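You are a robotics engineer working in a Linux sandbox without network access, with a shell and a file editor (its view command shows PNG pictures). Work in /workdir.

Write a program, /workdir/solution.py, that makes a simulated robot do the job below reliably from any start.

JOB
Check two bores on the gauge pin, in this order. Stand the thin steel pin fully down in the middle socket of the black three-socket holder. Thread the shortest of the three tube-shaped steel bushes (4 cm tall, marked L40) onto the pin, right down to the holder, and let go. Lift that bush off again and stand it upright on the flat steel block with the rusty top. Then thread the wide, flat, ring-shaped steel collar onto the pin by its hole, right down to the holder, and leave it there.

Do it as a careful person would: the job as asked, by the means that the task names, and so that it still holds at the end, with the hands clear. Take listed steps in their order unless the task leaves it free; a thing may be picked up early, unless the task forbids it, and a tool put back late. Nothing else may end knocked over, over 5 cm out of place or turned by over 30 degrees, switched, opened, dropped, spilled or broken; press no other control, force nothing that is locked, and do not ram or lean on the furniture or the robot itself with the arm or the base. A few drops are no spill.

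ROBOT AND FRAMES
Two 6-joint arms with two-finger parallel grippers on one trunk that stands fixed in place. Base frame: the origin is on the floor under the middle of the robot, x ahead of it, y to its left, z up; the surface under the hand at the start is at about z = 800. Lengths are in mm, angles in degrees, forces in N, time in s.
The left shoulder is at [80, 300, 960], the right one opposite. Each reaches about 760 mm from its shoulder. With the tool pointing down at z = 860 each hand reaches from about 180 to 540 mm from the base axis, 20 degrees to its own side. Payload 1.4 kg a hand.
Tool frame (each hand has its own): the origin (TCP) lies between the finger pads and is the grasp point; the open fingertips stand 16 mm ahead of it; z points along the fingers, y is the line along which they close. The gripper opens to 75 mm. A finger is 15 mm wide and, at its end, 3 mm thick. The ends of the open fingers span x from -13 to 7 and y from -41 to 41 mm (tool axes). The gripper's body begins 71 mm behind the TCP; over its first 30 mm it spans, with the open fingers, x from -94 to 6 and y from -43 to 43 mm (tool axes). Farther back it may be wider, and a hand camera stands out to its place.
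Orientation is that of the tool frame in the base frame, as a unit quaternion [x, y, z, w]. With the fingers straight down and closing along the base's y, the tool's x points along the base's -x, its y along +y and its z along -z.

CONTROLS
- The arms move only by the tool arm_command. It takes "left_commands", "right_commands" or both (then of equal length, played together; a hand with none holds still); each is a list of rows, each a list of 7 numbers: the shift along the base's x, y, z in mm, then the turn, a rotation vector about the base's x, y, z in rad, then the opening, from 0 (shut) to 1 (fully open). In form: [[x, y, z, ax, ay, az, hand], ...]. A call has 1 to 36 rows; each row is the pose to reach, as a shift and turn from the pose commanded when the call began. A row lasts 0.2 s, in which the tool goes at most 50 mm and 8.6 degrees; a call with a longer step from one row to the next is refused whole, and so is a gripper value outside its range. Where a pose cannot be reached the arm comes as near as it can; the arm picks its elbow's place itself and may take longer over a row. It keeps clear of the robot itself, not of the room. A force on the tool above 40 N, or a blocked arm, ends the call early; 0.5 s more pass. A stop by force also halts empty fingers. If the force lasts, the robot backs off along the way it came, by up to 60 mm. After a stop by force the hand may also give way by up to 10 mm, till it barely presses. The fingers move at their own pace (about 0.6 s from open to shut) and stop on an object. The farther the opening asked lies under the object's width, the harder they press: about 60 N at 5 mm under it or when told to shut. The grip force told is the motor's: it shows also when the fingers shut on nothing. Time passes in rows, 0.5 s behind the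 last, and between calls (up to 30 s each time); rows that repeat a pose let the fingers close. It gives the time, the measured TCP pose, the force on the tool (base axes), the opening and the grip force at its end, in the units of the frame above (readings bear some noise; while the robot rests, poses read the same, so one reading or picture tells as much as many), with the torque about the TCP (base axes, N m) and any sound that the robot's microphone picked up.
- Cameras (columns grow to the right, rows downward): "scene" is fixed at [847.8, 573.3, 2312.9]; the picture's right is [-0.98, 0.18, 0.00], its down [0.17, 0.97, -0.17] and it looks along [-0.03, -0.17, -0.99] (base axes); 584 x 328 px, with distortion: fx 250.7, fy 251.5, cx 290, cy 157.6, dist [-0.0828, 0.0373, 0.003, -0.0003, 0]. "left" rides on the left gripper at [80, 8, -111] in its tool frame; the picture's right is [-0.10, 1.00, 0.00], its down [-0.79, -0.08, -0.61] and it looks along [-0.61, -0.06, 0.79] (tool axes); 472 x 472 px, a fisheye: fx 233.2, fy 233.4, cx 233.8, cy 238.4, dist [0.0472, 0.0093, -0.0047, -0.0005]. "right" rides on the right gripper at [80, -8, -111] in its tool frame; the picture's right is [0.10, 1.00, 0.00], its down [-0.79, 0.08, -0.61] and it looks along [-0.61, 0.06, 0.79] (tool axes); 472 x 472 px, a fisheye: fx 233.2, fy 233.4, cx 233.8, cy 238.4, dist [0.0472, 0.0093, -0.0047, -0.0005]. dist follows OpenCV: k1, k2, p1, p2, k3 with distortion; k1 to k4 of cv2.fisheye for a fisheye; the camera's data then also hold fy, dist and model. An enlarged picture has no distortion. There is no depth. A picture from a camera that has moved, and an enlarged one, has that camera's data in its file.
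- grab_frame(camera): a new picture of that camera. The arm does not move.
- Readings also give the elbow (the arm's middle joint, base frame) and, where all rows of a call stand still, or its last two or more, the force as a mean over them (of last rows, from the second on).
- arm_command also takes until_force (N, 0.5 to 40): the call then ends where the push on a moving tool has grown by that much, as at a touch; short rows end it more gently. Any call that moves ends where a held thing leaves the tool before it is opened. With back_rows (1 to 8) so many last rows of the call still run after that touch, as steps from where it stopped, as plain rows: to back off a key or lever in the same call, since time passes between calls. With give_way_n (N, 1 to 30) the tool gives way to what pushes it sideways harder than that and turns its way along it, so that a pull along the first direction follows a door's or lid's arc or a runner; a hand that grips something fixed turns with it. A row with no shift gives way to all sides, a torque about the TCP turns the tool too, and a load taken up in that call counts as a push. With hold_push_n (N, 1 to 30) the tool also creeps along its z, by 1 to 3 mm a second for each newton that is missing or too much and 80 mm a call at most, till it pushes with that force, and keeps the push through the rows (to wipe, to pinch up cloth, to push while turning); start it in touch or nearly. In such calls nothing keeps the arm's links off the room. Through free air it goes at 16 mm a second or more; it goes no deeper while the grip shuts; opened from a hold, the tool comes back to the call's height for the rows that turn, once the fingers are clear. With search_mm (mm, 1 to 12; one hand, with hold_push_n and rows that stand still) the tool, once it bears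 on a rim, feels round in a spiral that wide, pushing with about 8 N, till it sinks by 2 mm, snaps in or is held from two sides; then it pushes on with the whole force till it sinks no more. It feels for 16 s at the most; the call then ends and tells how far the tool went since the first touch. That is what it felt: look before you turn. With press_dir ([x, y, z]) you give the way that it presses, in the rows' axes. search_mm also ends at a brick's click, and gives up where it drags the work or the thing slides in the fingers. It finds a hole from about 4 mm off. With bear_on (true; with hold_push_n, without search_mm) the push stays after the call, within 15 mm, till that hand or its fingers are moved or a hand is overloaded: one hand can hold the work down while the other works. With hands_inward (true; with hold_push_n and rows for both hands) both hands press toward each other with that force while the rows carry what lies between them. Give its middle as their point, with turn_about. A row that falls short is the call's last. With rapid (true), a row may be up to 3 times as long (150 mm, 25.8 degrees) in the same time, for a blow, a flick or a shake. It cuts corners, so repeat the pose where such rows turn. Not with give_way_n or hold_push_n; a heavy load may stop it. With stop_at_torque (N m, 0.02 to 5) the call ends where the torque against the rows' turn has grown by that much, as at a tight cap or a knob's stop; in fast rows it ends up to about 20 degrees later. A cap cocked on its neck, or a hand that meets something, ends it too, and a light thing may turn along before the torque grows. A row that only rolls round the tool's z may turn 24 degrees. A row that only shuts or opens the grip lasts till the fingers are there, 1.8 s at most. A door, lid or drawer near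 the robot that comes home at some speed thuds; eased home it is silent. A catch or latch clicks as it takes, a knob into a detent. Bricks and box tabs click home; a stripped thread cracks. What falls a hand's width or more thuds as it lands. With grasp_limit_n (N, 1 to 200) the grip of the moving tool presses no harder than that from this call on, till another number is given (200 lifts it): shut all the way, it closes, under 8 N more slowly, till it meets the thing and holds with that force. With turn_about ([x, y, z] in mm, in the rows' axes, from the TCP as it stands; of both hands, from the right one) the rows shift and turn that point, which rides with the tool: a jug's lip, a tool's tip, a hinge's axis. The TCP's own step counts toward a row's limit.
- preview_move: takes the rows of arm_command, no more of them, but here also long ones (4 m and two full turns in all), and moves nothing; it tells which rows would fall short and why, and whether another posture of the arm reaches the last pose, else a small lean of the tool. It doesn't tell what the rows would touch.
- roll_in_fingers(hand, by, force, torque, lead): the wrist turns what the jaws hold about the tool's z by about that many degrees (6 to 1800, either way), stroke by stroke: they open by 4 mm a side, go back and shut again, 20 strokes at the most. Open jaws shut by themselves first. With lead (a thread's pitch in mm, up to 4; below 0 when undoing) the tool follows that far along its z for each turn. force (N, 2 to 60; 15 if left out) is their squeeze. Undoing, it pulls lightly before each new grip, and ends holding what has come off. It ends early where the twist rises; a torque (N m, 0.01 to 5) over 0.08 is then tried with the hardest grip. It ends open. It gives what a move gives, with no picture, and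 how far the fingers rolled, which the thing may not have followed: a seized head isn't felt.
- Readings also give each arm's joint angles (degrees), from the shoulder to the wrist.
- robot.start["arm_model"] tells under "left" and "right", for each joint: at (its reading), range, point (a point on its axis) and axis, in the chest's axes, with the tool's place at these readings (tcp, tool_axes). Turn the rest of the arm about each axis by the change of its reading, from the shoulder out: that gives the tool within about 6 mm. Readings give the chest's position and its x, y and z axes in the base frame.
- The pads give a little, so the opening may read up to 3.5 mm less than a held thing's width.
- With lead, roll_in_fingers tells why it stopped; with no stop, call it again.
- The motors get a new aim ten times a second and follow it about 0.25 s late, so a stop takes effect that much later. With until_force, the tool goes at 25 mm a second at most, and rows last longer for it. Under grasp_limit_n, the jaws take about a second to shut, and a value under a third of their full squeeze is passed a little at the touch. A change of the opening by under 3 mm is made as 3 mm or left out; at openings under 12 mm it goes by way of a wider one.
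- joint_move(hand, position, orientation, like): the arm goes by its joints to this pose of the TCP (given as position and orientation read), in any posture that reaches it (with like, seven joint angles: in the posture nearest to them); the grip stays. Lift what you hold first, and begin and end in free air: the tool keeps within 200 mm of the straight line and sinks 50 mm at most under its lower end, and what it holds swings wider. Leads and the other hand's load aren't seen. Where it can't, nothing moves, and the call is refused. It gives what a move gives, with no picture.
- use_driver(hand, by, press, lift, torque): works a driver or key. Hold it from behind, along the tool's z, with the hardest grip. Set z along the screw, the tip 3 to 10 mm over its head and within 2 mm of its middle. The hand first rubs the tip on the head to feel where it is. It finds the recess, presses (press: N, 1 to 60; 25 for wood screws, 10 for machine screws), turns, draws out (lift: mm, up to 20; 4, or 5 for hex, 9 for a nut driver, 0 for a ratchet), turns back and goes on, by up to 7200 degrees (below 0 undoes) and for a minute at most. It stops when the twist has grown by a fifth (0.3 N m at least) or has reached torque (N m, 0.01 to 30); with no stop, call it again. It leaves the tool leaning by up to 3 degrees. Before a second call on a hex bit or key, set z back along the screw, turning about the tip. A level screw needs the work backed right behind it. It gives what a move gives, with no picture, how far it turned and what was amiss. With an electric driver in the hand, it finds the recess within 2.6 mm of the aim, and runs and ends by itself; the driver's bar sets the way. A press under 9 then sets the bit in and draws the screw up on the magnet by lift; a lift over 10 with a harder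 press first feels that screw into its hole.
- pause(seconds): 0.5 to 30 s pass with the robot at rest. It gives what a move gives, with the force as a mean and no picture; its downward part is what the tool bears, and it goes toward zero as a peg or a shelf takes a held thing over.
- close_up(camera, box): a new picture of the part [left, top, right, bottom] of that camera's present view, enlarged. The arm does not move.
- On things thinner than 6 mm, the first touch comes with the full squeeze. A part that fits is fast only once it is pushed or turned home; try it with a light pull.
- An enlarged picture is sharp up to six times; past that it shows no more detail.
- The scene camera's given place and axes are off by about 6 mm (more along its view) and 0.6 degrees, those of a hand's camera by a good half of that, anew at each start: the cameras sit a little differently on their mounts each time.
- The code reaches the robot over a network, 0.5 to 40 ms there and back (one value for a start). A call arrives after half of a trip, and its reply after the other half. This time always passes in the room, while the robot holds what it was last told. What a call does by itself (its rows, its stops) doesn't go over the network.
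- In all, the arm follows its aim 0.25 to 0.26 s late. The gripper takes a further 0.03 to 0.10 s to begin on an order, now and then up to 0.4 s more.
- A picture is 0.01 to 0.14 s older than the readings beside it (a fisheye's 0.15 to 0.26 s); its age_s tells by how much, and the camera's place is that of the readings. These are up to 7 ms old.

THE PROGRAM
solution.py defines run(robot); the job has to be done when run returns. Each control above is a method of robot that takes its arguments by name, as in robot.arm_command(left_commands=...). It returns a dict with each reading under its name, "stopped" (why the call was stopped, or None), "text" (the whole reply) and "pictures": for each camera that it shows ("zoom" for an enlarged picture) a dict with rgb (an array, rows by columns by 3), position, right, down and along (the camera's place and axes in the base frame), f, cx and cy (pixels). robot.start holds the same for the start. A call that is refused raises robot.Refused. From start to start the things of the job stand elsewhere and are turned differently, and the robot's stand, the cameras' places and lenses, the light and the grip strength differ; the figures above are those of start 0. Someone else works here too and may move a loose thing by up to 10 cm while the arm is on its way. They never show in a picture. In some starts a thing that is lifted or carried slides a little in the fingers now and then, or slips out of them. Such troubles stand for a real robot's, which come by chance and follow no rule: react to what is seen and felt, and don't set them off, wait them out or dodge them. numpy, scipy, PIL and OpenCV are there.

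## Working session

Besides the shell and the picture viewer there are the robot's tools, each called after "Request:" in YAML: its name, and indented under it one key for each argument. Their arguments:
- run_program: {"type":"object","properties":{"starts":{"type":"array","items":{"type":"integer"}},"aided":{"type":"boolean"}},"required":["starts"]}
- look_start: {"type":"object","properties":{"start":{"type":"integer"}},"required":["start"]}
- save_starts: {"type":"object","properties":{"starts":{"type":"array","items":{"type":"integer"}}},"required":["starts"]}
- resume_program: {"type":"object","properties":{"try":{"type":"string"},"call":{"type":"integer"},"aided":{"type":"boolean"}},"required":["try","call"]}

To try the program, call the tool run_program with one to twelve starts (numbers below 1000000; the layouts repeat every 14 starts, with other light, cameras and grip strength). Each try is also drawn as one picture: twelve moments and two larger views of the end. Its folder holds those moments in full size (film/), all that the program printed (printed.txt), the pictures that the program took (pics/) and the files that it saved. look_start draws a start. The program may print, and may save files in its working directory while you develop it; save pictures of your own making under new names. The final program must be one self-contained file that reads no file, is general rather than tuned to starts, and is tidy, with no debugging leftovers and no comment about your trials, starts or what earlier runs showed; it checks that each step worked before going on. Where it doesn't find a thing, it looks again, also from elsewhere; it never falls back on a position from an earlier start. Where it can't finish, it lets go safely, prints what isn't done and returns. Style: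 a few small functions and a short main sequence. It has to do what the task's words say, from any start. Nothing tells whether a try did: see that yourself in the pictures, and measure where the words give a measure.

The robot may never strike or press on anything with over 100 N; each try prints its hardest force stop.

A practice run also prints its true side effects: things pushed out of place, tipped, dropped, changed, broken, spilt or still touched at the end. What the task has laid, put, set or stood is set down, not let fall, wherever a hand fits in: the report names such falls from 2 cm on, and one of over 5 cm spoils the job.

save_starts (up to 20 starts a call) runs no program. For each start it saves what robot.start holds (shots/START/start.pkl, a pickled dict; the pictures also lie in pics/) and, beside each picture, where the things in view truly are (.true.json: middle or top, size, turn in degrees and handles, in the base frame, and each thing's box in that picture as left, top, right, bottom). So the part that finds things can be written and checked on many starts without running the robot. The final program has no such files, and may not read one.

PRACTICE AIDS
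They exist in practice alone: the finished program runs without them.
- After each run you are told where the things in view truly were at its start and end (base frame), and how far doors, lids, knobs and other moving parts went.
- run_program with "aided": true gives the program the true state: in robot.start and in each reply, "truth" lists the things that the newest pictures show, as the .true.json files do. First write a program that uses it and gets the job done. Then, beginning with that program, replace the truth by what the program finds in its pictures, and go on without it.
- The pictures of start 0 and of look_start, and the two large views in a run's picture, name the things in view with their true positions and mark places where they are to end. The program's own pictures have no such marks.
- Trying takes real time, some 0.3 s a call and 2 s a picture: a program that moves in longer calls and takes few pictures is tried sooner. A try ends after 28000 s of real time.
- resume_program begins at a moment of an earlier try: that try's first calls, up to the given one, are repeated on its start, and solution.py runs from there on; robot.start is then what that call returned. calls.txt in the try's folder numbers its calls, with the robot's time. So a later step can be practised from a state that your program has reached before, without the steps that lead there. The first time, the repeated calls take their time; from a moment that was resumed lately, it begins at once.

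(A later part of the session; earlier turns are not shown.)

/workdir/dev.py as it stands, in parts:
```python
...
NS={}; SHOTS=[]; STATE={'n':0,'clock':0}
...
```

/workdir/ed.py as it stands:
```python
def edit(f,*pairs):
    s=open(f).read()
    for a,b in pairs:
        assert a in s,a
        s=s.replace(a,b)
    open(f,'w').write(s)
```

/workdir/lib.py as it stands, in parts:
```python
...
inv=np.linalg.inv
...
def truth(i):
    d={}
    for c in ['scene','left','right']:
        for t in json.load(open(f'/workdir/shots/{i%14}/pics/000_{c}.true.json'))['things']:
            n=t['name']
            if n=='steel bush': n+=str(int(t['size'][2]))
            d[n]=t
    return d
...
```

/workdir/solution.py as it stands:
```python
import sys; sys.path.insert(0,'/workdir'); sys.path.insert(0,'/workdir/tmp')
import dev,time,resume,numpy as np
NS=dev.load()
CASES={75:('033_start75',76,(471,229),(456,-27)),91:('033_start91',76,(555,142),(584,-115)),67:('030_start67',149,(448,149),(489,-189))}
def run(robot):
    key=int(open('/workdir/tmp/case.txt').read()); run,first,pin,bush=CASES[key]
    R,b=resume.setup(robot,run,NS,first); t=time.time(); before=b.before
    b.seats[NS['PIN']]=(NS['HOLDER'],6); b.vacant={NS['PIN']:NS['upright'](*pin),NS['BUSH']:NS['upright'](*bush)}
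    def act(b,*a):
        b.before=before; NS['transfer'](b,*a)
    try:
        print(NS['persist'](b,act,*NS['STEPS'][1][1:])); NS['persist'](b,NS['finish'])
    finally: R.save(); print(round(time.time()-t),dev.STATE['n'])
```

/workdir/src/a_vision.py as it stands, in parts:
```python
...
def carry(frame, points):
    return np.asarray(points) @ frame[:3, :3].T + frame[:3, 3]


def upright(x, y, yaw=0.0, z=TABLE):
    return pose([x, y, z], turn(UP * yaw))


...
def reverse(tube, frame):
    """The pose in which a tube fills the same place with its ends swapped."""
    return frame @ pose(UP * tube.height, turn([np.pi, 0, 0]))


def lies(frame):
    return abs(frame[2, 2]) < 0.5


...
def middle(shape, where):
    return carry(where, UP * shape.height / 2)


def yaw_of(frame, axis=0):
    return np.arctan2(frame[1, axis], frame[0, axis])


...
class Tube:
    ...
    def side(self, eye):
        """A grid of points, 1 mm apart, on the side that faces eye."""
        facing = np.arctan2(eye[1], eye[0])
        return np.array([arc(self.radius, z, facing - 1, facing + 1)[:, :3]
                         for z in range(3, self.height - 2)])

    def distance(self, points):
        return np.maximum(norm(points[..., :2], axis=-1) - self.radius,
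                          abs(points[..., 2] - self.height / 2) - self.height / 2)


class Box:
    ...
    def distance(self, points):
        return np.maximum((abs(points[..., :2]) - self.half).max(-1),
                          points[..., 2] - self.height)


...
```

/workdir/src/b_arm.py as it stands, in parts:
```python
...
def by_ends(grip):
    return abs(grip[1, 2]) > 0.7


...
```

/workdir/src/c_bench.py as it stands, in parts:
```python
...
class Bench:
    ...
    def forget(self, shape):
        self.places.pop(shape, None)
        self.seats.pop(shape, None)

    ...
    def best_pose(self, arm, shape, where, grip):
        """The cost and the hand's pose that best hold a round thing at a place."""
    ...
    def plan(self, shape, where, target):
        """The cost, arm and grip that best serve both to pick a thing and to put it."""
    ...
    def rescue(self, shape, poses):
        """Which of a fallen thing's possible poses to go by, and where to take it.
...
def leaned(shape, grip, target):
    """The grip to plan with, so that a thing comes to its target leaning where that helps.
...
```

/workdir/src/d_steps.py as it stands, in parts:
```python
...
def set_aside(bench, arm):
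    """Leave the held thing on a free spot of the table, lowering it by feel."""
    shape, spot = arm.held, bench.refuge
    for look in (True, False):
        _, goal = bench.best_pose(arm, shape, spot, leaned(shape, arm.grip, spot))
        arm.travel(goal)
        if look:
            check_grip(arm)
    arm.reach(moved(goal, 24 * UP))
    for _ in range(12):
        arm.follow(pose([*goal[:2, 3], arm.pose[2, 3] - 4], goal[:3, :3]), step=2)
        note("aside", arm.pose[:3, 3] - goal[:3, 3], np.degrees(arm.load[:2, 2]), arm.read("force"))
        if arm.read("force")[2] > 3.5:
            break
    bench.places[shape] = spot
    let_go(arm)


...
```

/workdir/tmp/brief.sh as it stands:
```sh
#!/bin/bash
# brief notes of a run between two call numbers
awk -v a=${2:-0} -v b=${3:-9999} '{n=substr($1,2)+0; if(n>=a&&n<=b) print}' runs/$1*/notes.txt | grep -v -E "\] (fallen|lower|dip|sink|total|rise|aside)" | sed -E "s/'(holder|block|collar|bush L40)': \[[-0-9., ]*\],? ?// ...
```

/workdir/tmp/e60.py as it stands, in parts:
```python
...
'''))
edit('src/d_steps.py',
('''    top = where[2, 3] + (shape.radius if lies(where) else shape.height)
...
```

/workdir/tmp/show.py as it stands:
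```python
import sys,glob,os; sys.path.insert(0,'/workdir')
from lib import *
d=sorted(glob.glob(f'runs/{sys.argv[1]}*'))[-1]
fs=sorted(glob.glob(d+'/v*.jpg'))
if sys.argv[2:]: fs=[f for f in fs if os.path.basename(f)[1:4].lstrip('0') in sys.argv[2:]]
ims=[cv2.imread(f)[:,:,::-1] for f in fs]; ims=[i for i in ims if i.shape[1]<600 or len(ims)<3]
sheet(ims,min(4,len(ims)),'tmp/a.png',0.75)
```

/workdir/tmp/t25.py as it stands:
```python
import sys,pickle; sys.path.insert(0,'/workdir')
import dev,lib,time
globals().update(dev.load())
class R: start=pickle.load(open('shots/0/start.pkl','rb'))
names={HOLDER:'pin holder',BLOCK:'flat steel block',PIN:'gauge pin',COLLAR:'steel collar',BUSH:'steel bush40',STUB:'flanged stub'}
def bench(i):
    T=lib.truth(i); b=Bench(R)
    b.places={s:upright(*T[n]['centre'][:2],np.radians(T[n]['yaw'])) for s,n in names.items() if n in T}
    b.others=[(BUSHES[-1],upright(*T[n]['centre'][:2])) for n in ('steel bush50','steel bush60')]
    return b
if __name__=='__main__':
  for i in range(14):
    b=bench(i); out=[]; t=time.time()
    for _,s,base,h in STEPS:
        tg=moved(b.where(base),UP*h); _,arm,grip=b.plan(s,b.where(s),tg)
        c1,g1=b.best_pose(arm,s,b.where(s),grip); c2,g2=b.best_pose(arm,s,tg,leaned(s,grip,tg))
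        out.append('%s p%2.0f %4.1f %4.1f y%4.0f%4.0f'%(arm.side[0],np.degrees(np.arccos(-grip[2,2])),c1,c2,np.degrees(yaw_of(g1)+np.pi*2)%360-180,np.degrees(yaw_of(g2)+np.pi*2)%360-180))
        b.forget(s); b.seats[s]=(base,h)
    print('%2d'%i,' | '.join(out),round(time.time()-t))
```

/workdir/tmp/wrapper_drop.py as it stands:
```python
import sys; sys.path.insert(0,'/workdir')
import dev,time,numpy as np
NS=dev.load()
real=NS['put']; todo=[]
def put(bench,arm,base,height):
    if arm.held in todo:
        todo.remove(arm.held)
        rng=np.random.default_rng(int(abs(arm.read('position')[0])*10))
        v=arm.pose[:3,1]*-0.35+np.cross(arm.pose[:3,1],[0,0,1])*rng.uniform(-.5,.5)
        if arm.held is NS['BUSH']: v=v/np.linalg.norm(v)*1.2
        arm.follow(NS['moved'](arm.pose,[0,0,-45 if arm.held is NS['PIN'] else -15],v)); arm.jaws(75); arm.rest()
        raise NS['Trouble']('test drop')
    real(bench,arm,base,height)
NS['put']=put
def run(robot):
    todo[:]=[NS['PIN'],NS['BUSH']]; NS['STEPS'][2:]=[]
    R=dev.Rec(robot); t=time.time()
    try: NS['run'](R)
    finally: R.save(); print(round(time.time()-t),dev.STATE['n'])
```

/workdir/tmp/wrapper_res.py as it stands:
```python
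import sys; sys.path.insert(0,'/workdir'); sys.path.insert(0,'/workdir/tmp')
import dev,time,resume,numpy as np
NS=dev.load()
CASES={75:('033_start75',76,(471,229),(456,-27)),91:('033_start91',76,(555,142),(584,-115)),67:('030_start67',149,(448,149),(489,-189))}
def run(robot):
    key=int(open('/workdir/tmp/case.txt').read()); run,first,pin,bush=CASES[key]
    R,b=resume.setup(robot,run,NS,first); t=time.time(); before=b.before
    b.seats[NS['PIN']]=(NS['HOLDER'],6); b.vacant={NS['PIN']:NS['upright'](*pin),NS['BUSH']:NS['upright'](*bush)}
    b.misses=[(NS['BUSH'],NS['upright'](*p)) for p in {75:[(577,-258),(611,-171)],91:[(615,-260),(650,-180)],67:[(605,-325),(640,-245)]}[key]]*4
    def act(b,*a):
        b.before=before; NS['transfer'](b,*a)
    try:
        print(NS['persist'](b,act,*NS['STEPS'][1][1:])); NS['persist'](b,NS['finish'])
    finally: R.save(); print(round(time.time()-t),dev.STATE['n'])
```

Request:
resume_program:
  try: "033_start75"
  call: 100

```text
start 75: the program ran to its end; ended at 358 s after 152 calls; force stops 0; side effects: none; picture: runs/036_start75/film.png
truly, at the start (base frame, mm): gauge pin middle [471.0, 229.0, 830.0], turned 108.0 degrees; middle pin socket top [380.0, 46.0, 806.0], turned -90.0 degrees; steel bush middle [456.0, -27.0, 820.0], turned 50.0 degrees; front middle pallet nest top [1423.0, 815.0, 820.0], turned -90.0 degrees; flat steel block middle [483.0, 77.0, 817.0], turned -44.0 degrees; steel collar middle [404.0, -105.0, 811.0], turned 5.0 degrees; steel bush middle [565.0, -259.0, 830.0], turned -84.0 degrees; flanged stub middle [565.0, 216.0, 822.0], turned -90.0 degrees; field meter middle [600.0, -389.0, 821.0], turned -90.0 degrees; steel bush middle [600.0, -179.0, 825.0],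 turned -92.0 degrees; pin holder middle [380.0, 46.0, 815.0], turned -90.0 degrees; wire brush middle [690.0, -274.0, 820.0], turned -88.0 degrees; demagnetiser switch middle [739.0, -394.0, 836.0], turned to -22.0 degrees (shut -22.0, open 22.0); tare key middle [653.0, 34.0, 850.0], slid to -0.0 (shut 0.0, open 2.0); grease tin middle [690.0, -79.0, 817.0], turned -90.0 degrees; parts scale middle [783.0, 106.0, 834.0], turned -90.0 degrees
truly, at the end (base frame, mm): gauge pin middle [360.0, 54.0, 836.0], turned 77.0 degrees; middle pin socket top [360.0, 54.0, 806.0], turned -96.0 degrees; steel bush middle [361.0, 54.0, 850.0], turned -179.0 degrees; front middle pallet nest top [1423.0, 815.0, 820.0], turned -90.0 degrees; flat steel block middle [483.0, 77.0, 817.0], turned -44.0 degrees; steel collar middle [404.0, -105.0, 811.0], turned 5.0 degrees; steel bush middle [565.0, -259.0, 830.0], turned -84.0 degrees; field meter middle [600.0, -389.0, 821.0], turned -90.0 degrees; pin holder middle [360.0, 54.0, 815.0], turned -96.0 degrees; flanged stub middle [565.0, 216.0, 822.0], turned -90.0 degrees; gauge zero button middle [481.0, -702.0, 1093.0], slid to -0.0 (shut 0.0, open 4.0); gauge probe middle [515.0, -720.0, 1055.0], slid to 0.0 (shut 0.0, open 105.0); gauge on button middle [481.0, -738.0, 1093.0], slid to -0.0 (shut 0.0, open 4.0)
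truly, parts that move: demagnetiser switch turns from -22 (shut) to 22 (open) degrees: -22 at the start, -22 to -22 on the way, -22 at the end; tare key slides from 0 (shut) to 2 (open) mm: -0 at the start, -0 to -0 on the way, -0 at the end; gauge probe slides from 0 (shut) to 105 (open) mm: 0 at the start, 0 to 0 on the way, 0 at the end; field meter on key slides from 0 (shut) to 2 (open) mm: -0 at the start, -0 to -0 on the way, -0 at the end; gauge zero button slides from 0 (shut) to 4 (open) mm: -0 at the start, -0 to -0 on the way, -0 at the end; gauge on button slides from 0 (shut) to 4 (open) mm: -0 at the start, -0 to -0 on the way, -0 at the end
Trouble: the left arm was stopped: stopped in row 10 (left hand): the held thing left the tool; the commanded pose is now the measured one
True
469 152
```

```bash
cd /workdir && bash tmp/brief.sh 036_start75 0 400 | grep -v "\] look"
```

```text
[18 134s] survey {'bush L40': [453.0, 34.0, 'lying'], }
[21 152s] round left 0 10 1.01 0.59 [6.5 2.19] d[-24.2 -20.2 -1.6] r[-4.8 6.1 -4. ]
[23 158s] plan bush L40 left 21.94 pitch -75.00 [433. 235. 820.] True
[26 186s] spot block 0.76 d[-12.9 -12.1 -2.6] r[ 0.3 0.9 -2.1]
[36 197s] grasp error [ 1.47 2.36 -0.47]
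[39 199s] wider bush L40 0.59 0.59 d[-0. -0. 0.] r[ 0.8 -0.7 -0. ]
[39 199s] grasp error [ 0.35 0.86 -0.23]
[40 202s] width 38.4
[41 204s] TROUBLE the left arm was stopped: stopped in row 10 (left hand): the held thing left the tool
[55 218s] survey {'bush L40': [466.0, 24.0, 'lying'], }
[58 235s] round left 0 10 1.41 0.60 [4.68 2. ] d[-16.5 -13. -1.5] r[ 3.5 -1.5 -1.7]
[60 241s] plan bush L40 left 25.33 pitch -50.00 [430. 255. 800.] False
[63 246s] spot block 0.71 d[-10.6 -12. -3.4] r[ 0.9 0.5 -1.9]
[71 255s] grasp error [1.68 0.48 0.66]
[72 257s] width 39.7
[77 266s] grip 0.87 d[-1.2 1.1 -0.4] r[-0.3 -0.1 -0.1]
[98 296s] round left 0 0 0.29 0.51 [3.39 1.65] d[2.9 1.4 1.6] r[-0.8 2.9 5.5]
[100 301s] plan bush L40 left 1.40 pitch 5.00 [374. 69. 830.] False
[103 306s] spot bush L40 0.59 d[4.2 1.7 0.9] r[-0.9 2.4 1.2]
[111 314s] grasp error [-2.58 0.6 -2.48]
[114 316s] grasp error [-0.62 0.09 -0.09]
[115 316s] lengths [0.8 0.69 0.68]
[116 318s] width 39.3
[118 320s] grip 0.75 d[-0.7 0.1 -0.3] r[-0.1 0.3 -3. ]
[121 324s] spot holder 0.84 d[-9.3 -2.2 0.6] r[ 0.3 0.5 -0.5]
[122 324s] grip 0.74 d[-0. -0. 0.] r[-0.2 0.1 8. ]
[143 345s] seat bush L40 0.55 d[ 0.6 -0.7 0.1] r[ 0.1 -0.5 -0.6]
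```

```bash
cd /workdir && echo 91 > tmp/case.txt; sed -n 128,135p runs/033_start91/calls.txt
```

```text
128 159.9 s arm_command
129 160.0 s close_up
130 163.8 s arm_command
131 164.9 s pause
132 165.8 s arm_command
133 166.9 s pause
134 168.2 s arm_command
135 169.2 s arm_command
```

Request:
resume_program:
  try: "033_start91"
  call: 133

```text
start 91: the program ran to its end; ended at 725 s after 315 calls; force stops 0; side effects: none; picture: runs/037_start91/film.png
truly, at the start (base frame, mm): gauge pin middle [555.0, 142.0, 830.0], turned 12.0 degrees; middle pin socket top [430.0, 45.0, 806.0], turned -90.0 degrees; steel bush middle [584.0, -115.0, 820.0], turned -169.0 degrees; front middle pallet nest top [1473.0, 865.0, 820.0], turned -90.0 degrees; flat steel block middle [562.0, -17.0, 817.0], turned 91.0 degrees; steel collar middle [403.0, -188.0, 811.0], turned 89.0 degrees; steel bush middle [615.0, -260.0, 830.0], turned -84.0 degrees; field meter on key middle [599.0, -428.0, 841.0], slid to -0.0 (shut 0.0, open 2.0); flanged stub middle [615.0, 215.0, 822.0], turned -90.0 degrees; pin holder middle [430.0, 45.0, 815.0], turned -90.0 degrees; field meter middle [650.0, -390.0, 821.0], turned -90.0 degrees; steel bush middle [650.0, -180.0, 825.0], turned -92.0 degrees; wire brush middle [740.0, -275.0, 820.0], turned -88.0 degrees; demagnetiser switch middle [789.0, -344.0, 836.0], turned to -22.0 degrees (shut -22.0, open 22.0); tare key middle [703.0, 33.0, 850.0], slid to -0.0 (shut 0.0, open 2.0); grease tin middle [740.0, -80.0, 817.0], turned -90.0 degrees
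truly, at the end (base frame, mm): gauge pin middle [420.0, 51.0, 836.0], turned -4.0 degrees; middle pin socket top [420.0, 51.0, 806.0], turned -91.0 degrees; steel bush middle [418.0, 52.0, 850.0], turned 149.0 degrees; front middle pallet nest top [1473.0, 865.0, 820.0], turned -90.0 degrees; flat steel block middle [562.0, -17.0, 817.0], turned 91.0 degrees; steel collar middle [403.0, -188.0, 811.0], turned 89.0 degrees; field meter on key middle [599.0, -428.0, 841.0], slid to -0.0 (shut 0.0, open 2.0); gauge zero button middle [531.0, -652.0, 1093.0], slid to -0.0 (shut 0.0, open 4.0); pin holder middle [420.0, 51.0, 815.0], turned -91.0 degrees; steel bush middle [615.0, -260.0, 830.0], turned -84.0 degrees; gauge on button middle [531.0, -688.0, 1093.0], slid to -0.0 (shut 0.0, open 4.0); gauge probe middle [565.0, -670.0, 1055.0], slid to 0.0 (shut 0.0, open 105.0); field meter middle [650.0, -390.0, 821.0], turned -90.0 degrees; flanged stub middle [615.0, 215.0, 822.0], turned -90.0 degrees
truly, parts that move: field meter on key slides from 0 (shut) to 2 (open) mm: -0 at the start, -0 to -0 on the way, -0 at the end; demagnetiser switch turns from -22 (shut) to 22 (open) degrees: -22 at the start, -22 to -22 on the way, -22 at the end; tare key slides from 0 (shut) to 2 (open) mm: -0 at the start, -0 to -0 on the way, -0 at the end; gauge probe slides from 0 (shut) to 105 (open) mm: 0 at the start, 0 to 0 on the way, 0 at the end; gauge on button slides from 0 (shut) to 4 (open) mm: -0 at the start, -0 to -0 on the way, -0 at the end; gauge zero button slides from 0 (shut) to 4 (open) mm: -0 at the start, -0 to -0 on the way, -0 at the end
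Trouble: the fingers don't get round the bush L40
Trouble: this bush is one of the longer two
Trouble: the right arm was stopped: stopped in row 10 (right hand): the held thing left the tool; the commanded pose is now the measured one
Trouble: the right arm was stopped: stopped in row 20 (right hand): the held thing left the tool; the commanded pose is now the measured one
True
1151 315
```

```bash
cd /workdir && bash tmp/brief.sh 037_start91 0 400 | grep -v "\] look"; echo 67 > tmp/case.txt
```

```text
[20 185s] survey {}
[23 206s] round right 0 20 2.04 0.59 [1.7 8.19] d[-4.1 14.1 4.5] r[1.1 0.2 1.5]
[25 212s] plan bush L40 left 11.83 pitch -135.00 [427. 235. 820.] True
[28 234s] spot bush L40 0.73 d[-1.7 3. 2.9] r[ 0.4 0.6 -1.8]
[36 242s] grasp error [ 1.46 -0.19 -2.81]
[41 246s] wider bush L40 0.49 0.61 d[-14. 15.4 -4.6] r[1. 2.5 4.3]
[41 246s] grasp error [17.68 -8.86 -0.29]
[41 246s] TROUBLE the fingers don't get round the bush L40
[55 261s] survey {}
[58 278s] round right 0 30 3.59 0.71 [8.47 1.62] d[ 3.9 10. 13.6] r[ 1.5 -1.4 -1.6]
[60 284s] plan bush L40 right 3.75 pitch 45.00 [420. 53. 830.] False
[63 291s] spot bush L40 0.68 d[ 3.9 8.6 14.6] r[ 0.9 -1.5 7.7]
[73 301s] grasp error [ 0.18 1.66 -0.53]
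[74 301s] lengths [0.68 0.76 0.63]
[74 301s] TROUBLE this bush is one of the longer two
[89 315s] survey {}
[92 333s] round right 0 20 2.04 0.59 [1.63 7.84] d[-4.1 14.1 4.4] r[1.1 0.2 0.4]
[94 339s] plan bush L40 right 18.65 pitch -135.00 [ 463. -320. 820.] True
[97 358s] spot bush L40 0.65 d[-4.2 12.7 4.9] r[1.5 0.5 0.7]
[106 368s] grasp error [-0.31 0.62 -0.38]
[107 370s] width 39.2
[108 373s] TROUBLE the right arm was stopped: stopped in row 10 (right hand): the held thing left the tool
[124 387s] survey {'bush L40': [467.0, -102.0, 'lying'], }
[127 406s] round right 0 10 1.22 0.57 [1.78 1.9 ] d[ 1.1 14.2 -2.5] r[6.1 5.4 2.4]
[130 412s] round right 1.80 10 1.00 0.64 [2.24 2.34] d[ 0.9 10.8 2.3] r[ 1.3 -0.3 0.3]
[134 423s] round right -1.80 10 1.00 0.60 [1.97 1.95] d[-0. 14.5 -0.9] r[ 3.3 -2.8 0.9]
[140 438s] round left 0 30 3.00 0.71 [2.1 2.39] d[0.5 1.4 1.9] r[ 0.2 -0.1 0.7]
[143 445s] round left 1.80 20 2.00 0.63 [2.04 2.9 ] d[1.6 0.1 2.1] r[-3.5 -5.7 0.5]
[147 455s] round left -1.80 20 2.00 0.60 [2.43 2.72] d[2.5 3.1 0.3] r[ 0.8 -2.9 1.1]
[149 462s] plan bush L40 right 12.63 pitch -50.00 [ 460. -300. 800.] False
[153 470s] spot bush L40 0.69 d[ 0. 12.4 5.2] r[ 1.1 -4.8 1.8]
[163 481s] grasp error [1.21 0.06 0.57]
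[164 482s] width 39.5
[167 492s] TROUBLE the right arm was stopped: stopped in row 20 (right hand): the held thing left the tool
[183 505s] survey {}
[186 520s] round right 0 10 1.00 0.71 [1.23 1.34] d[2.1 7.8 1.5] r[ 0.9 -0.3 -0. ]
[189 526s] round right 1.80 0 0.22 0.77 [0.96 3.8 ] d[4. 6.2 0.7] r[ 1.5 -2. -3.1]
[191 531s] plan bush L40 right 18.96 pitch -135.00 [ 463. -320. 820.] True
[194 553s] spot bush L40 0.69 d[4.5 6.1 3.7] r[ 0.6 -2.1 2.6]
[203 563s] grasp error [-0.71 0.54 -1.89]
[204 565s] width 39.5
[209 574s] grip 0.70 d[ 0.7 0.4 -3.1] r[ 3.1 0.5 -0.4]
[228 602s] plan bush L40 right 11.87 pitch -50.00 [ 460. -300. 800.] False
[231 607s] spot bush L40 0.76 d[-11.2 4.2 -7.9] r[ 2.5 -5. -0.2]
[238 616s] grasp error [-0.75 0.1 0.14]
[239 618s] width 39.5
[243 625s] grip 0.91 d[-0.7 -1.5 0.6] r[0.3 1.6 4.1]
[262 654s] round right 0 0 0.50 0.62 [0.93 0.96] d[-0.8 2.5 2.6] r[-0.9 1. 0. ]
[265 660s] round right 1.80 0 0.00 0.67 [2.35 1.13] d[2. 2.9 3.9] r[ 0.9 0.5 -5.6]
[267 666s] plan bush L40 right 2.39 pitch 20.00 [420. 53. 830.] False
[270 671s] spot bush L40 0.71 d[0.7 2.1 4.5] r[-1.2 1.3 0.2]
[278 680s] grasp error [0.16 1.98 0.48]
[279 680s] lengths [0.9 0.74 0.72]
[280 682s] width 38.5
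[282 685s] grip 0.85 d[0.9 2.2 1.6] r[ 0.1 -0.2 -1.6]
[285 690s] spot holder 0.84 d[-1. 1.1 3.1] r[0.8 1.8 1.4]
[286 690s] grip 0.81 d[ 0. -0. 0.] r[ 0.2 0.1 -6.1]
[305 710s] seat bush L40 0.66 d[-1.6 0.8 0.1] r[ 0.5 -0.4 -0. ]
```

```bash
cd /workdir && bash tmp/brief.sh 037_start91 28 42; python tmp/show.py 037_start91 28 33 36 41 106 203 209 231; cat > tmp/t62.py <<'E'
"""offline: clearance of rescue poses from unmodelled things"""
import sys; sys.path.insert(0,'/workdir'); sys.path.insert(0,'/workdir/tmp')
from t25 import *
import dev; dev.NS['note']=lambda *a,**k:None
def clear(i,goal):
    T=lib.truth(i); P=carry(goal,OPEN_HAND); out=[]
    for n in ('field meter','parts scale','grease tin','wire brush'):
        if n in T:
            t=T[n]; l,w,h=t['size']; out.append(Box(n,0,l,w,h).distance(carry(inv(upright(*t['centre'][:2],np.radians(t['yaw']))),P)).min())
    return min(out)
for i in range(int(sys.argv[1]),14,2):
    b=bench(i); b.vacant={x:b.places[x] for x in (PIN,BUSH)}; p=b.places[BUSH][:2,3]; b.forget(PIN); b.seats[PIN]=(HOLDER,6)
    poses=[reverse(BUSH,b.places[BUSH])]; out=[]
    for k in range(3):
        w,tg=b.rescue(BUSH,poses); b.places[BUSH]=w; c,arm,grip=b.plan(BUSH,w,tg)
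        _,g=b.best_pose(arm,BUSH,tg,leaned(BUSH,grip,tg))
        out.append('%s c%3.0f at %s yaw%4.0f clear%4.0f'%(arm.side[0],c,middle(BUSH,tg)[:2].round(),np.degrees(yaw_of(g))%360-180,clear(i,g)))
        b.places[BUSH]=tg; poses=[tg]
        if not lies(tg): break
    print(i,lib.truth(i).get('field meter',{}).get('centre'),' > '.join(out),flush=True)
E
python -c "
import lib; print(lib.truth(1)['field meter'])"
export OMP_NUM_THREADS=1 OPENBLAS_NUM_THREADS=1; for k in 0 1; do python tmp/t62.py $k > tmp/o$k.txt 2>&1 & done; wait; cat tmp/o[01].txt | sort -n
```

```text
[28 234s] spot bush L40 0.73 d[-1.7 3. 2.9] r[ 0.4 0.6 -1.8]
[31 237s] look [0.82] d[ 0.8 -0.4 -1. ] r[-0.1 -0.7 -0. ]
[36 242s] look [0.71] d[-0. -0.6 0.6] r[0. 1.9 0. ]
[36 242s] grasp error [ 1.46 -0.19 -2.81]
[41 246s] wider bush L40 0.49 0.61 d[-14. 15.4 -4.6] r[1. 2.5 4.3]
[41 246s] look [0.61] d[-17.1 7.6 3.4] r[1.2 2.8 2.6]
[41 246s] grasp error [17.68 -8.86 -0.29]
[41 246s] TROUBLE the fingers don't get round the bush L40
{'name': 'field meter', 'centre': [600.0, -307.0, 821.0], 'size': [110.0, 131.0, 42.0], 'yaw': -90.0, 'tilt': 0, 'foot_top_z': [800.0, 842.0], 'box': [170, 279, 267, 350]}
0 [650.0, -317.0, 821.0] r c 11 at [ 430. -255.] yaw -80 clear  77 > r c 10 at [ 430. -255.] yaw -83 clear  85
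1 [600.0, -307.0, 821.0] r c 11 at [ 430. -255.] yaw -80 clear  27 > r c 12 at [ 430. -255.] yaw -83 clear  35
2 [600.0, -424.0, 821.0] l c 20 at [430. 255.] yaw  80 clear 294 > l c  9 at [430. 255.] yaw -97 clear 224
3 [700.0, -302.0, 821.0] r c 17 at [ 475. -255.] yaw -80 clear  82 > r c 12 at [ 475. -255.] yaw -94 clear 101
4 [578.0, -415.0, 821.0] l c 12 at [430. 255.] yaw  80 clear 285 > l c  9 at [385. 180.] yaw  70 clear 212
5 [600.0, -389.0, 821.0] r c 11 at [ 430. -255.] yaw -80 clear  27 > r c 12 at [ 430. -255.] yaw -83 clear  35
6 [650.0, -350.0, 821.0] r c 12 at [ 430. -255.] yaw -80 clear  77 > r c 12 at [ 430. -255.] yaw -83 clear  85
7 [650.0, -390.0, 821.0] r c 16 at [ 445. -300.] yaw -80 clear  62 > r c 12 at [ 445. -300.] yaw -90 clear  80
8 [700.0, -313.0, 821.0] r c 16 at [ 475. -255.] yaw -80 clear  82 > r c 12 at [ 475. -255.] yaw -94 clear 101
9 [639.0, -365.0, 821.0] r c 17 at [ 445. -315.] yaw -80 clear  51 > r c 12 at [ 445. -315.] yaw -92 clear  70
10 [599.0, -415.0, 821.0] l c 12 at [430. 255.] yaw  80 clear 285 > l c  9 at [430. 255.] yaw -97 clear 216
11 [650.0, -469.0, 821.0] r c 16 at [ 460. -285.] yaw -80 clear  47 > r c 10 at [ 460. -285.] yaw -88 clear  62
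12 [646.0, -365.0, 821.0] r c 12 at [ 430. -270.] yaw -80 clear  73 > r c 12 at [ 430. -270.] yaw -85 clear  84
13 [650.0, -362.0, 821.0] r c 12 at [ 430. -285.] yaw -80 clear  77 > r c 10 at [ 430. -285.] yaw -88 clear  92
```

View /workdir/tmp/a.png

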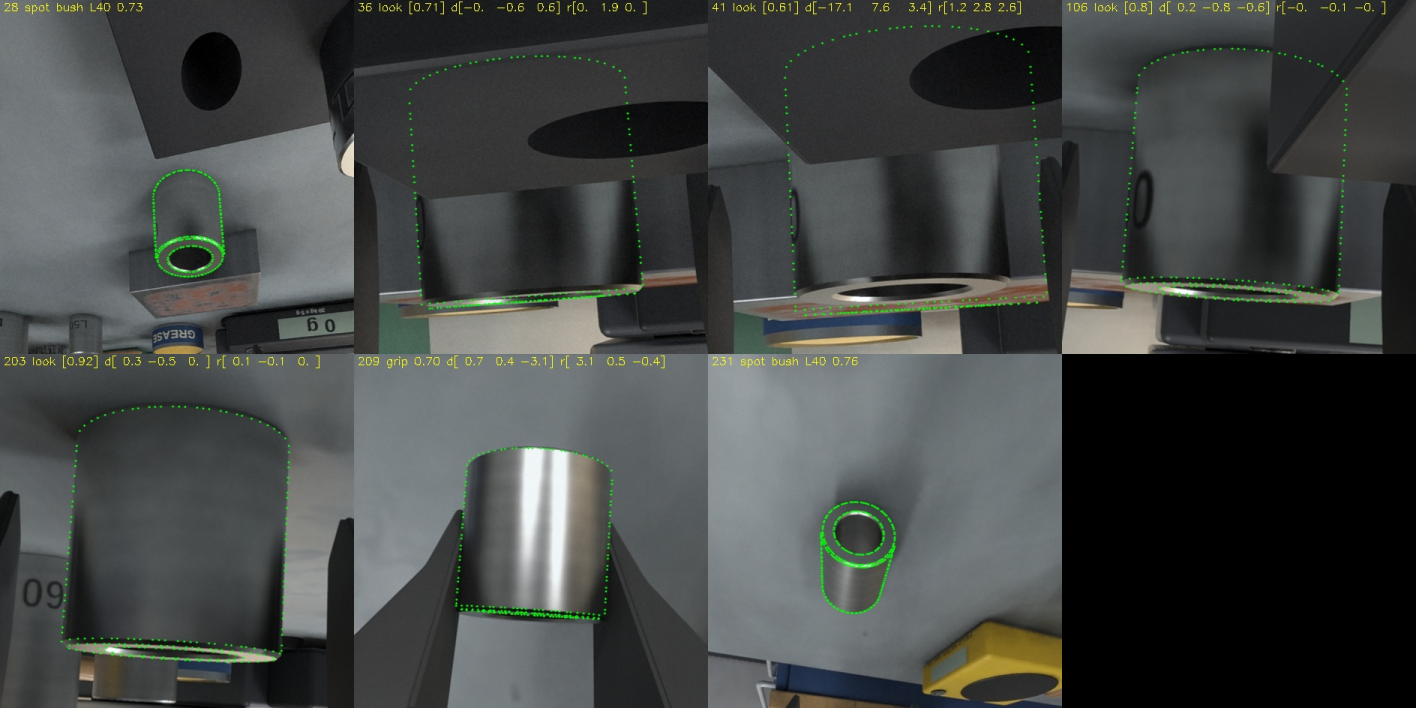

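```bash
cd /workdir && grep survey runs/037_start91/notes.txt | cut -c1-330 | head -3; grep survey runs/034_start91/notes.txt | cut -c1-330 | sed -n 2,3p; bash tmp/brief.sh 034_start91 80 125; python tmp/show.py 037_start91 58 74
```

```text
[20 185s] survey {'block': [562.0, -19.0], 'holder': [420.0, 53.0], 'collar': [403.0, -192.0], "stub's flange": [614.0, 214.0], 'bush L40': [497.0, -17.0]} [[614.0, 214.0], [650.0, -182.0]] ['pin']
[55 261s] survey {'block': [562.0, -18.0], 'holder': [420.0, 53.0], 'collar': [403.0, -192.0], "stub's flange": [614.0, 214.0], 'bush L40': [650.0, -184.0]} [[614.0, 214.0], [497.0, -17.0]] ['pin']
[89 315s] survey {'block': [562.0, -18.0], 'holder': [420.0, 53.0], 'collar': [403.0, -192.0], "stub's flange": [616.0, 212.0], 'bush L40': [497.0, -17.0]} [[616.0, 212.0], [652.0, -183.0]] ['pin']
[83 87s] survey {'block': [562.0, -18.0], 'holder': [426.0, 48.0], 'collar': [403.0, -192.0], "stub's flange": [614.0, 214.0], 'bush L40': [653.0, -186.0]} [[614.0, 214.0], [584.0, -114.0]] ['pin']
[110 124s] survey {'block': [562.0, -18.0], 'holder': [426.0, 48.0], 'collar': [402.0, -192.0], "stub's flange": [614.0, 214.0], 'bush L40': [583.0, -114.0]} [[614.0, 214.0], [650.0, -185.0]] ['pin']
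[83 87s] survey {}
[83 87s] plan bush L40 right 4.23 pitch 45.00 [426. 48. 830.] False
[86 102s] spot bush L40 0.67 d[ 1.5 9.5 14.9] r[ 1.1 -1.9 -0.3]
[91 107s] look [0.81] d[-0.5 -1.3 1.2] r[-0.3 0.4 2.1]
[94 110s] look [0.78] d[-0.1 -1.4 -0.5] r[-0.1 0.1 0. ]
[94 110s] grasp error [-0.42 0.84 0.51]
[95 110s] lengths [0.77 0.83 0.7 ]
[95 110s] TROUBLE this bush is one of the longer two
[110 124s] survey {}
[110 124s] plan bush L40 right 4.87 pitch 40.00 [426. 48. 830.] False
[113 140s] spot bush L40 0.59 d[3.4 5.5 4.6] r[ 1.1 -1.4 -2.7]
[118 145s] look [0.88] d[ 0.9 -0.5 1.5] r[ 0.4 -0.3 1.2]
[121 149s] look [0.9] d[ 0.4 -2.3 -1. ] r[-0.1 0.1 0. ]
[121 149s] grasp error [-0.3 2.6 0.47]
```

View /workdir/tmp/a.png

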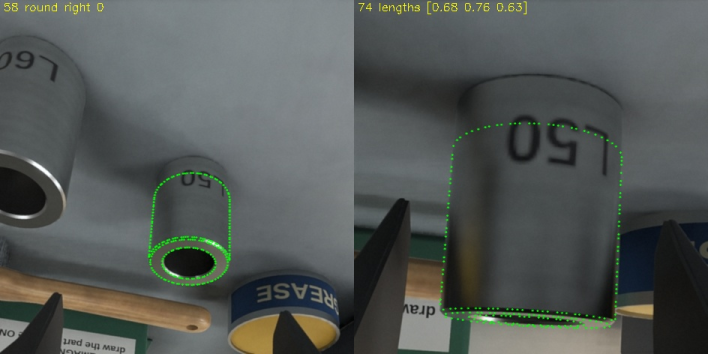

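```bash
cd /workdir && cp tmp/wrapper_res.py solution.py; cat tmp/case.txt; sed -n 175,181p runs/030_start67/calls.txt
```

```text
67
175 183.9 s arm_command
176 186.6 s arm_command
177 187.6 s pause
178 188.6 s arm_command
179 189.6 s pause
180 190.9 s arm_command
181 191.9 s arm_command
```

Request:
resume_program:
  try: "030_start67"
  call: 179

```text
start 67: the program ran to its end; ended at 577 s after 221 calls; force stops 0; side effects: none; picture: runs/038_start67/film.png
truly, at the start (base frame, mm): gauge pin middle [448.0, 149.0, 830.0], turned -108.0 degrees; middle pin socket top [430.0, -34.0, 806.0], turned -90.0 degrees; steel bush middle [489.0, -189.0, 820.0], turned -4.0 degrees; front middle pallet nest top [1473.0, 865.0, 820.0], turned -90.0 degrees; flat steel block middle [543.0, -38.0, 817.0], turned 44.0 degrees; steel collar middle [376.0, -192.0, 811.0], turned -73.0 degrees; steel bush middle [615.0, -339.0, 830.0], turned -84.0 degrees; steel bush middle [650.0, -259.0, 825.0], turned -92.0 degrees; pin holder middle [430.0, -34.0, 815.0], turned -90.0 degrees; flanged stub middle [615.0, 136.0, 822.0], turned -90.0 degrees; field meter on key middle [599.0, -507.0, 841.0], slid to -0.0 (shut 0.0, open 2.0); field meter middle [650.0, -469.0, 821.0], turned -90.0 degrees; wire brush middle [740.0, -354.0, 820.0], turned -88.0 degrees; grease tin middle [740.0, -159.0, 817.0], turned -90.0 degrees; demagnetiser switch middle [789.0, -344.0, 836.0], turned to -22.0 degrees (shut -22.0, open 22.0); tare key middle [703.0, -46.0, 850.0], slid to -0.0 (shut 0.0, open 2.0)
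truly, at the end (base frame, mm): gauge pin middle [423.0, -25.0, 836.0], turned -126.0 degrees; middle pin socket top [423.0, -25.0, 806.0], turned -90.0 degrees; steel bush middle [423.0, -25.0, 850.0], turned 144.0 degrees; front middle pallet nest top [1473.0, 865.0, 820.0], turned -90.0 degrees; flat steel block middle [543.0, -38.0, 817.0], turned 44.0 degrees; steel collar middle [376.0, -192.0, 811.0], turned -73.0 degrees; steel bush middle [615.0, -339.0, 830.0], turned -84.0 degrees; gauge on button middle [531.0, -688.0, 1093.0], slid to -0.0 (shut 0.0, open 4.0); gauge probe middle [565.0, -670.0, 1055.0], slid to 0.0 (shut 0.0, open 105.0)
truly, parts that move: field meter on key slides from 0 (shut) to 2 (open) mm: -0 at the start, -0 to -0 on the way, -0 at the end; demagnetiser switch turns from -22 (shut) to 22 (open) degrees: -22 at the start, -22 to -22 on the way, -22 at the end; tare key slides from 0 (shut) to 2 (open) mm: -0 at the start, -0 to -0 on the way, -0 at the end; gauge probe slides from 0 (shut) to 105 (open) mm: 0 at the start, 0 to 0 on the way, 0 at the end; gauge lever turns from 0 (shut) to 70 (open) degrees: 0 at the start, 0 to 0 on the way, 0 at the end; gauge on button slides from 0 (shut) to 4 (open) mm: -0 at the start, -0 to -0 on the way, -0 at the end
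Trouble: the right arm was stopped: stopped in row 10 (right hand): the held thing left the tool; the commanded pose is now the measured one
True
833 221
```

```bash
cd /workdir && bash tmp/brief.sh 038_start67 0 400 | grep -v -E "\] (look|grasp|width)"
```

```text
[18 206s] survey {'bush L40': [507.0, -144.0, 'lying'], }
[21 225s] round right 0 20 2.00 0.73 [4.56 1.85] d[ 4. -17.2 -9.1] r[-3.7 1. -1.3]
[23 231s] plan bush L40 right 46.97 pitch -90.00 [ 448. -290. 820.] True
[26 263s] spot block 0.81 d[ 5.9 -21.5 -8.3] r[-0.3 4.5 -1. ]
[39 281s] grip 0.43 d[20.5 1.4 0.6] r[ 3.3 -1. -3.7]
[54 302s] plan bush L40 right 11.64 pitch -50.00 [ 445. -270. 800.] False
[57 307s] spot bush L40 0.73 d[14.9 -0.1 1.2] r[ 1.8 -6.4 3.6]
[70 325s] grip 0.95 d[-0.1 -0.1 0.1] r[ 0.1 -0. 0. ]
[89 353s] round right 0 10 1.00 0.67 [1.56 1.85] d[-6.6 -5.6 2.6] r[ 0.2 1.1 -3.2]
[92 359s] round right 1.80 10 1.00 0.60 [1.3 1.4] d[-2.3 -3.1 -0.4] r[0.7 1.1 1.7]
[96 370s] round right -1.80 10 1.00 0.50 [0.84 0.88] d[ -3.3 -10.2 -1.5] r[-0.3 -0.2 -2.8]
[102 386s] round left 0 50 5.00 0.65 [1.83 2.07] d[ 9. -36.8 17.5] r[-2.1 -0.3 -6.1]
[105 392s] round left 1.80 40 4.04 0.62 [2.65 1.73] d[ 13. -39.6 18.7] r[-1.8 -1.2 -4.8]
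[109 398s] round left -1.80 40 4.04 0.64 [1.49 1.65] d[ 16.1 -41.7 18.5] r[-1.6 -0.1 2. ]
[112 407s] plan bush L40 right 2.33 pitch 20.00 [410. -10. 830.] False
[115 413s] spot bush L40 0.70 d[-5.9 -5. -0.2] r[0.1 1.1 3.1]
[124 422s] lengths [0.89 0.76 0.74]
[126 426s] TROUBLE the right arm was stopped: stopped in row 10 (right hand): the held thing left the tool
[139 437s] survey {}
[142 458s] round right 0 10 1.00 0.67 [1.8 2.14] d[ -2.2 -10.1 -4.1] r[ 0.4 5.9 -4.4]
[145 464s] round right 1.80 0 0.00 0.67 [2.19 1.76] d[ 3. -6.5 -2.2] r[3.4 3.1 7.4]
[149 475s] round right -1.80 0 0.00 0.51 [0.94 0.83] d[ 0.5 -15.3 -3. ] r[-0.2 4.4 0.9]
[155 490s] round left 0 50 5.00 0.68 [1.89 2.01] d[ -0.9 -20.2 16.8] r[-1.9 -0.4 1. ]
[158 497s] round left 1.80 40 4.00 0.65 [3.02 1.6 ] d[ 2.8 -24.7 15.9] r[-1.6 -1.1 6.1]
[162 503s] round left -1.80 40 4.00 0.65 [3.15 1.83] d[ 6.8 -25.6 16.5] r[-1.7 -0.6 8.2]
[165 511s] plan bush L40 right 2.07 pitch 15.00 [410. -10. 830.] False
[168 517s] spot bush L40 0.64 d[ -0.5 -10.4 -4.2] r[ 0. 5.6 -4.2]
[182 530s] lengths [0.89 0.74 0.73]
[185 535s] grip 0.87 d[-0.8 -0.6 -0.2] r[-0. 0.2 2.2]
[188 540s] spot holder 0.85 d[ 3.5 -16.3 0.8] r[-2.1 0.5 -0.8]
[189 540s] grip 0.83 d[-0. 0. 0.1] r[ 0.2 -0. -6.4]
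[212 564s] seat bush L40 0.71 d[-0. 0.2 -0.4] r[ 0. -0.3 0. ]
```

```bash
cd /workdir && python - <<'E'
import sys; sys.path.insert(0,'/workdir')
from ed import edit
edit('src/d_steps.py',
('''    for look in (True, False):
''','''    for look in (not by_ends(arm.grip), False):
'''))
E
cp tmp/wrapper_drop.py solution.py
```

```text
(no output)
```

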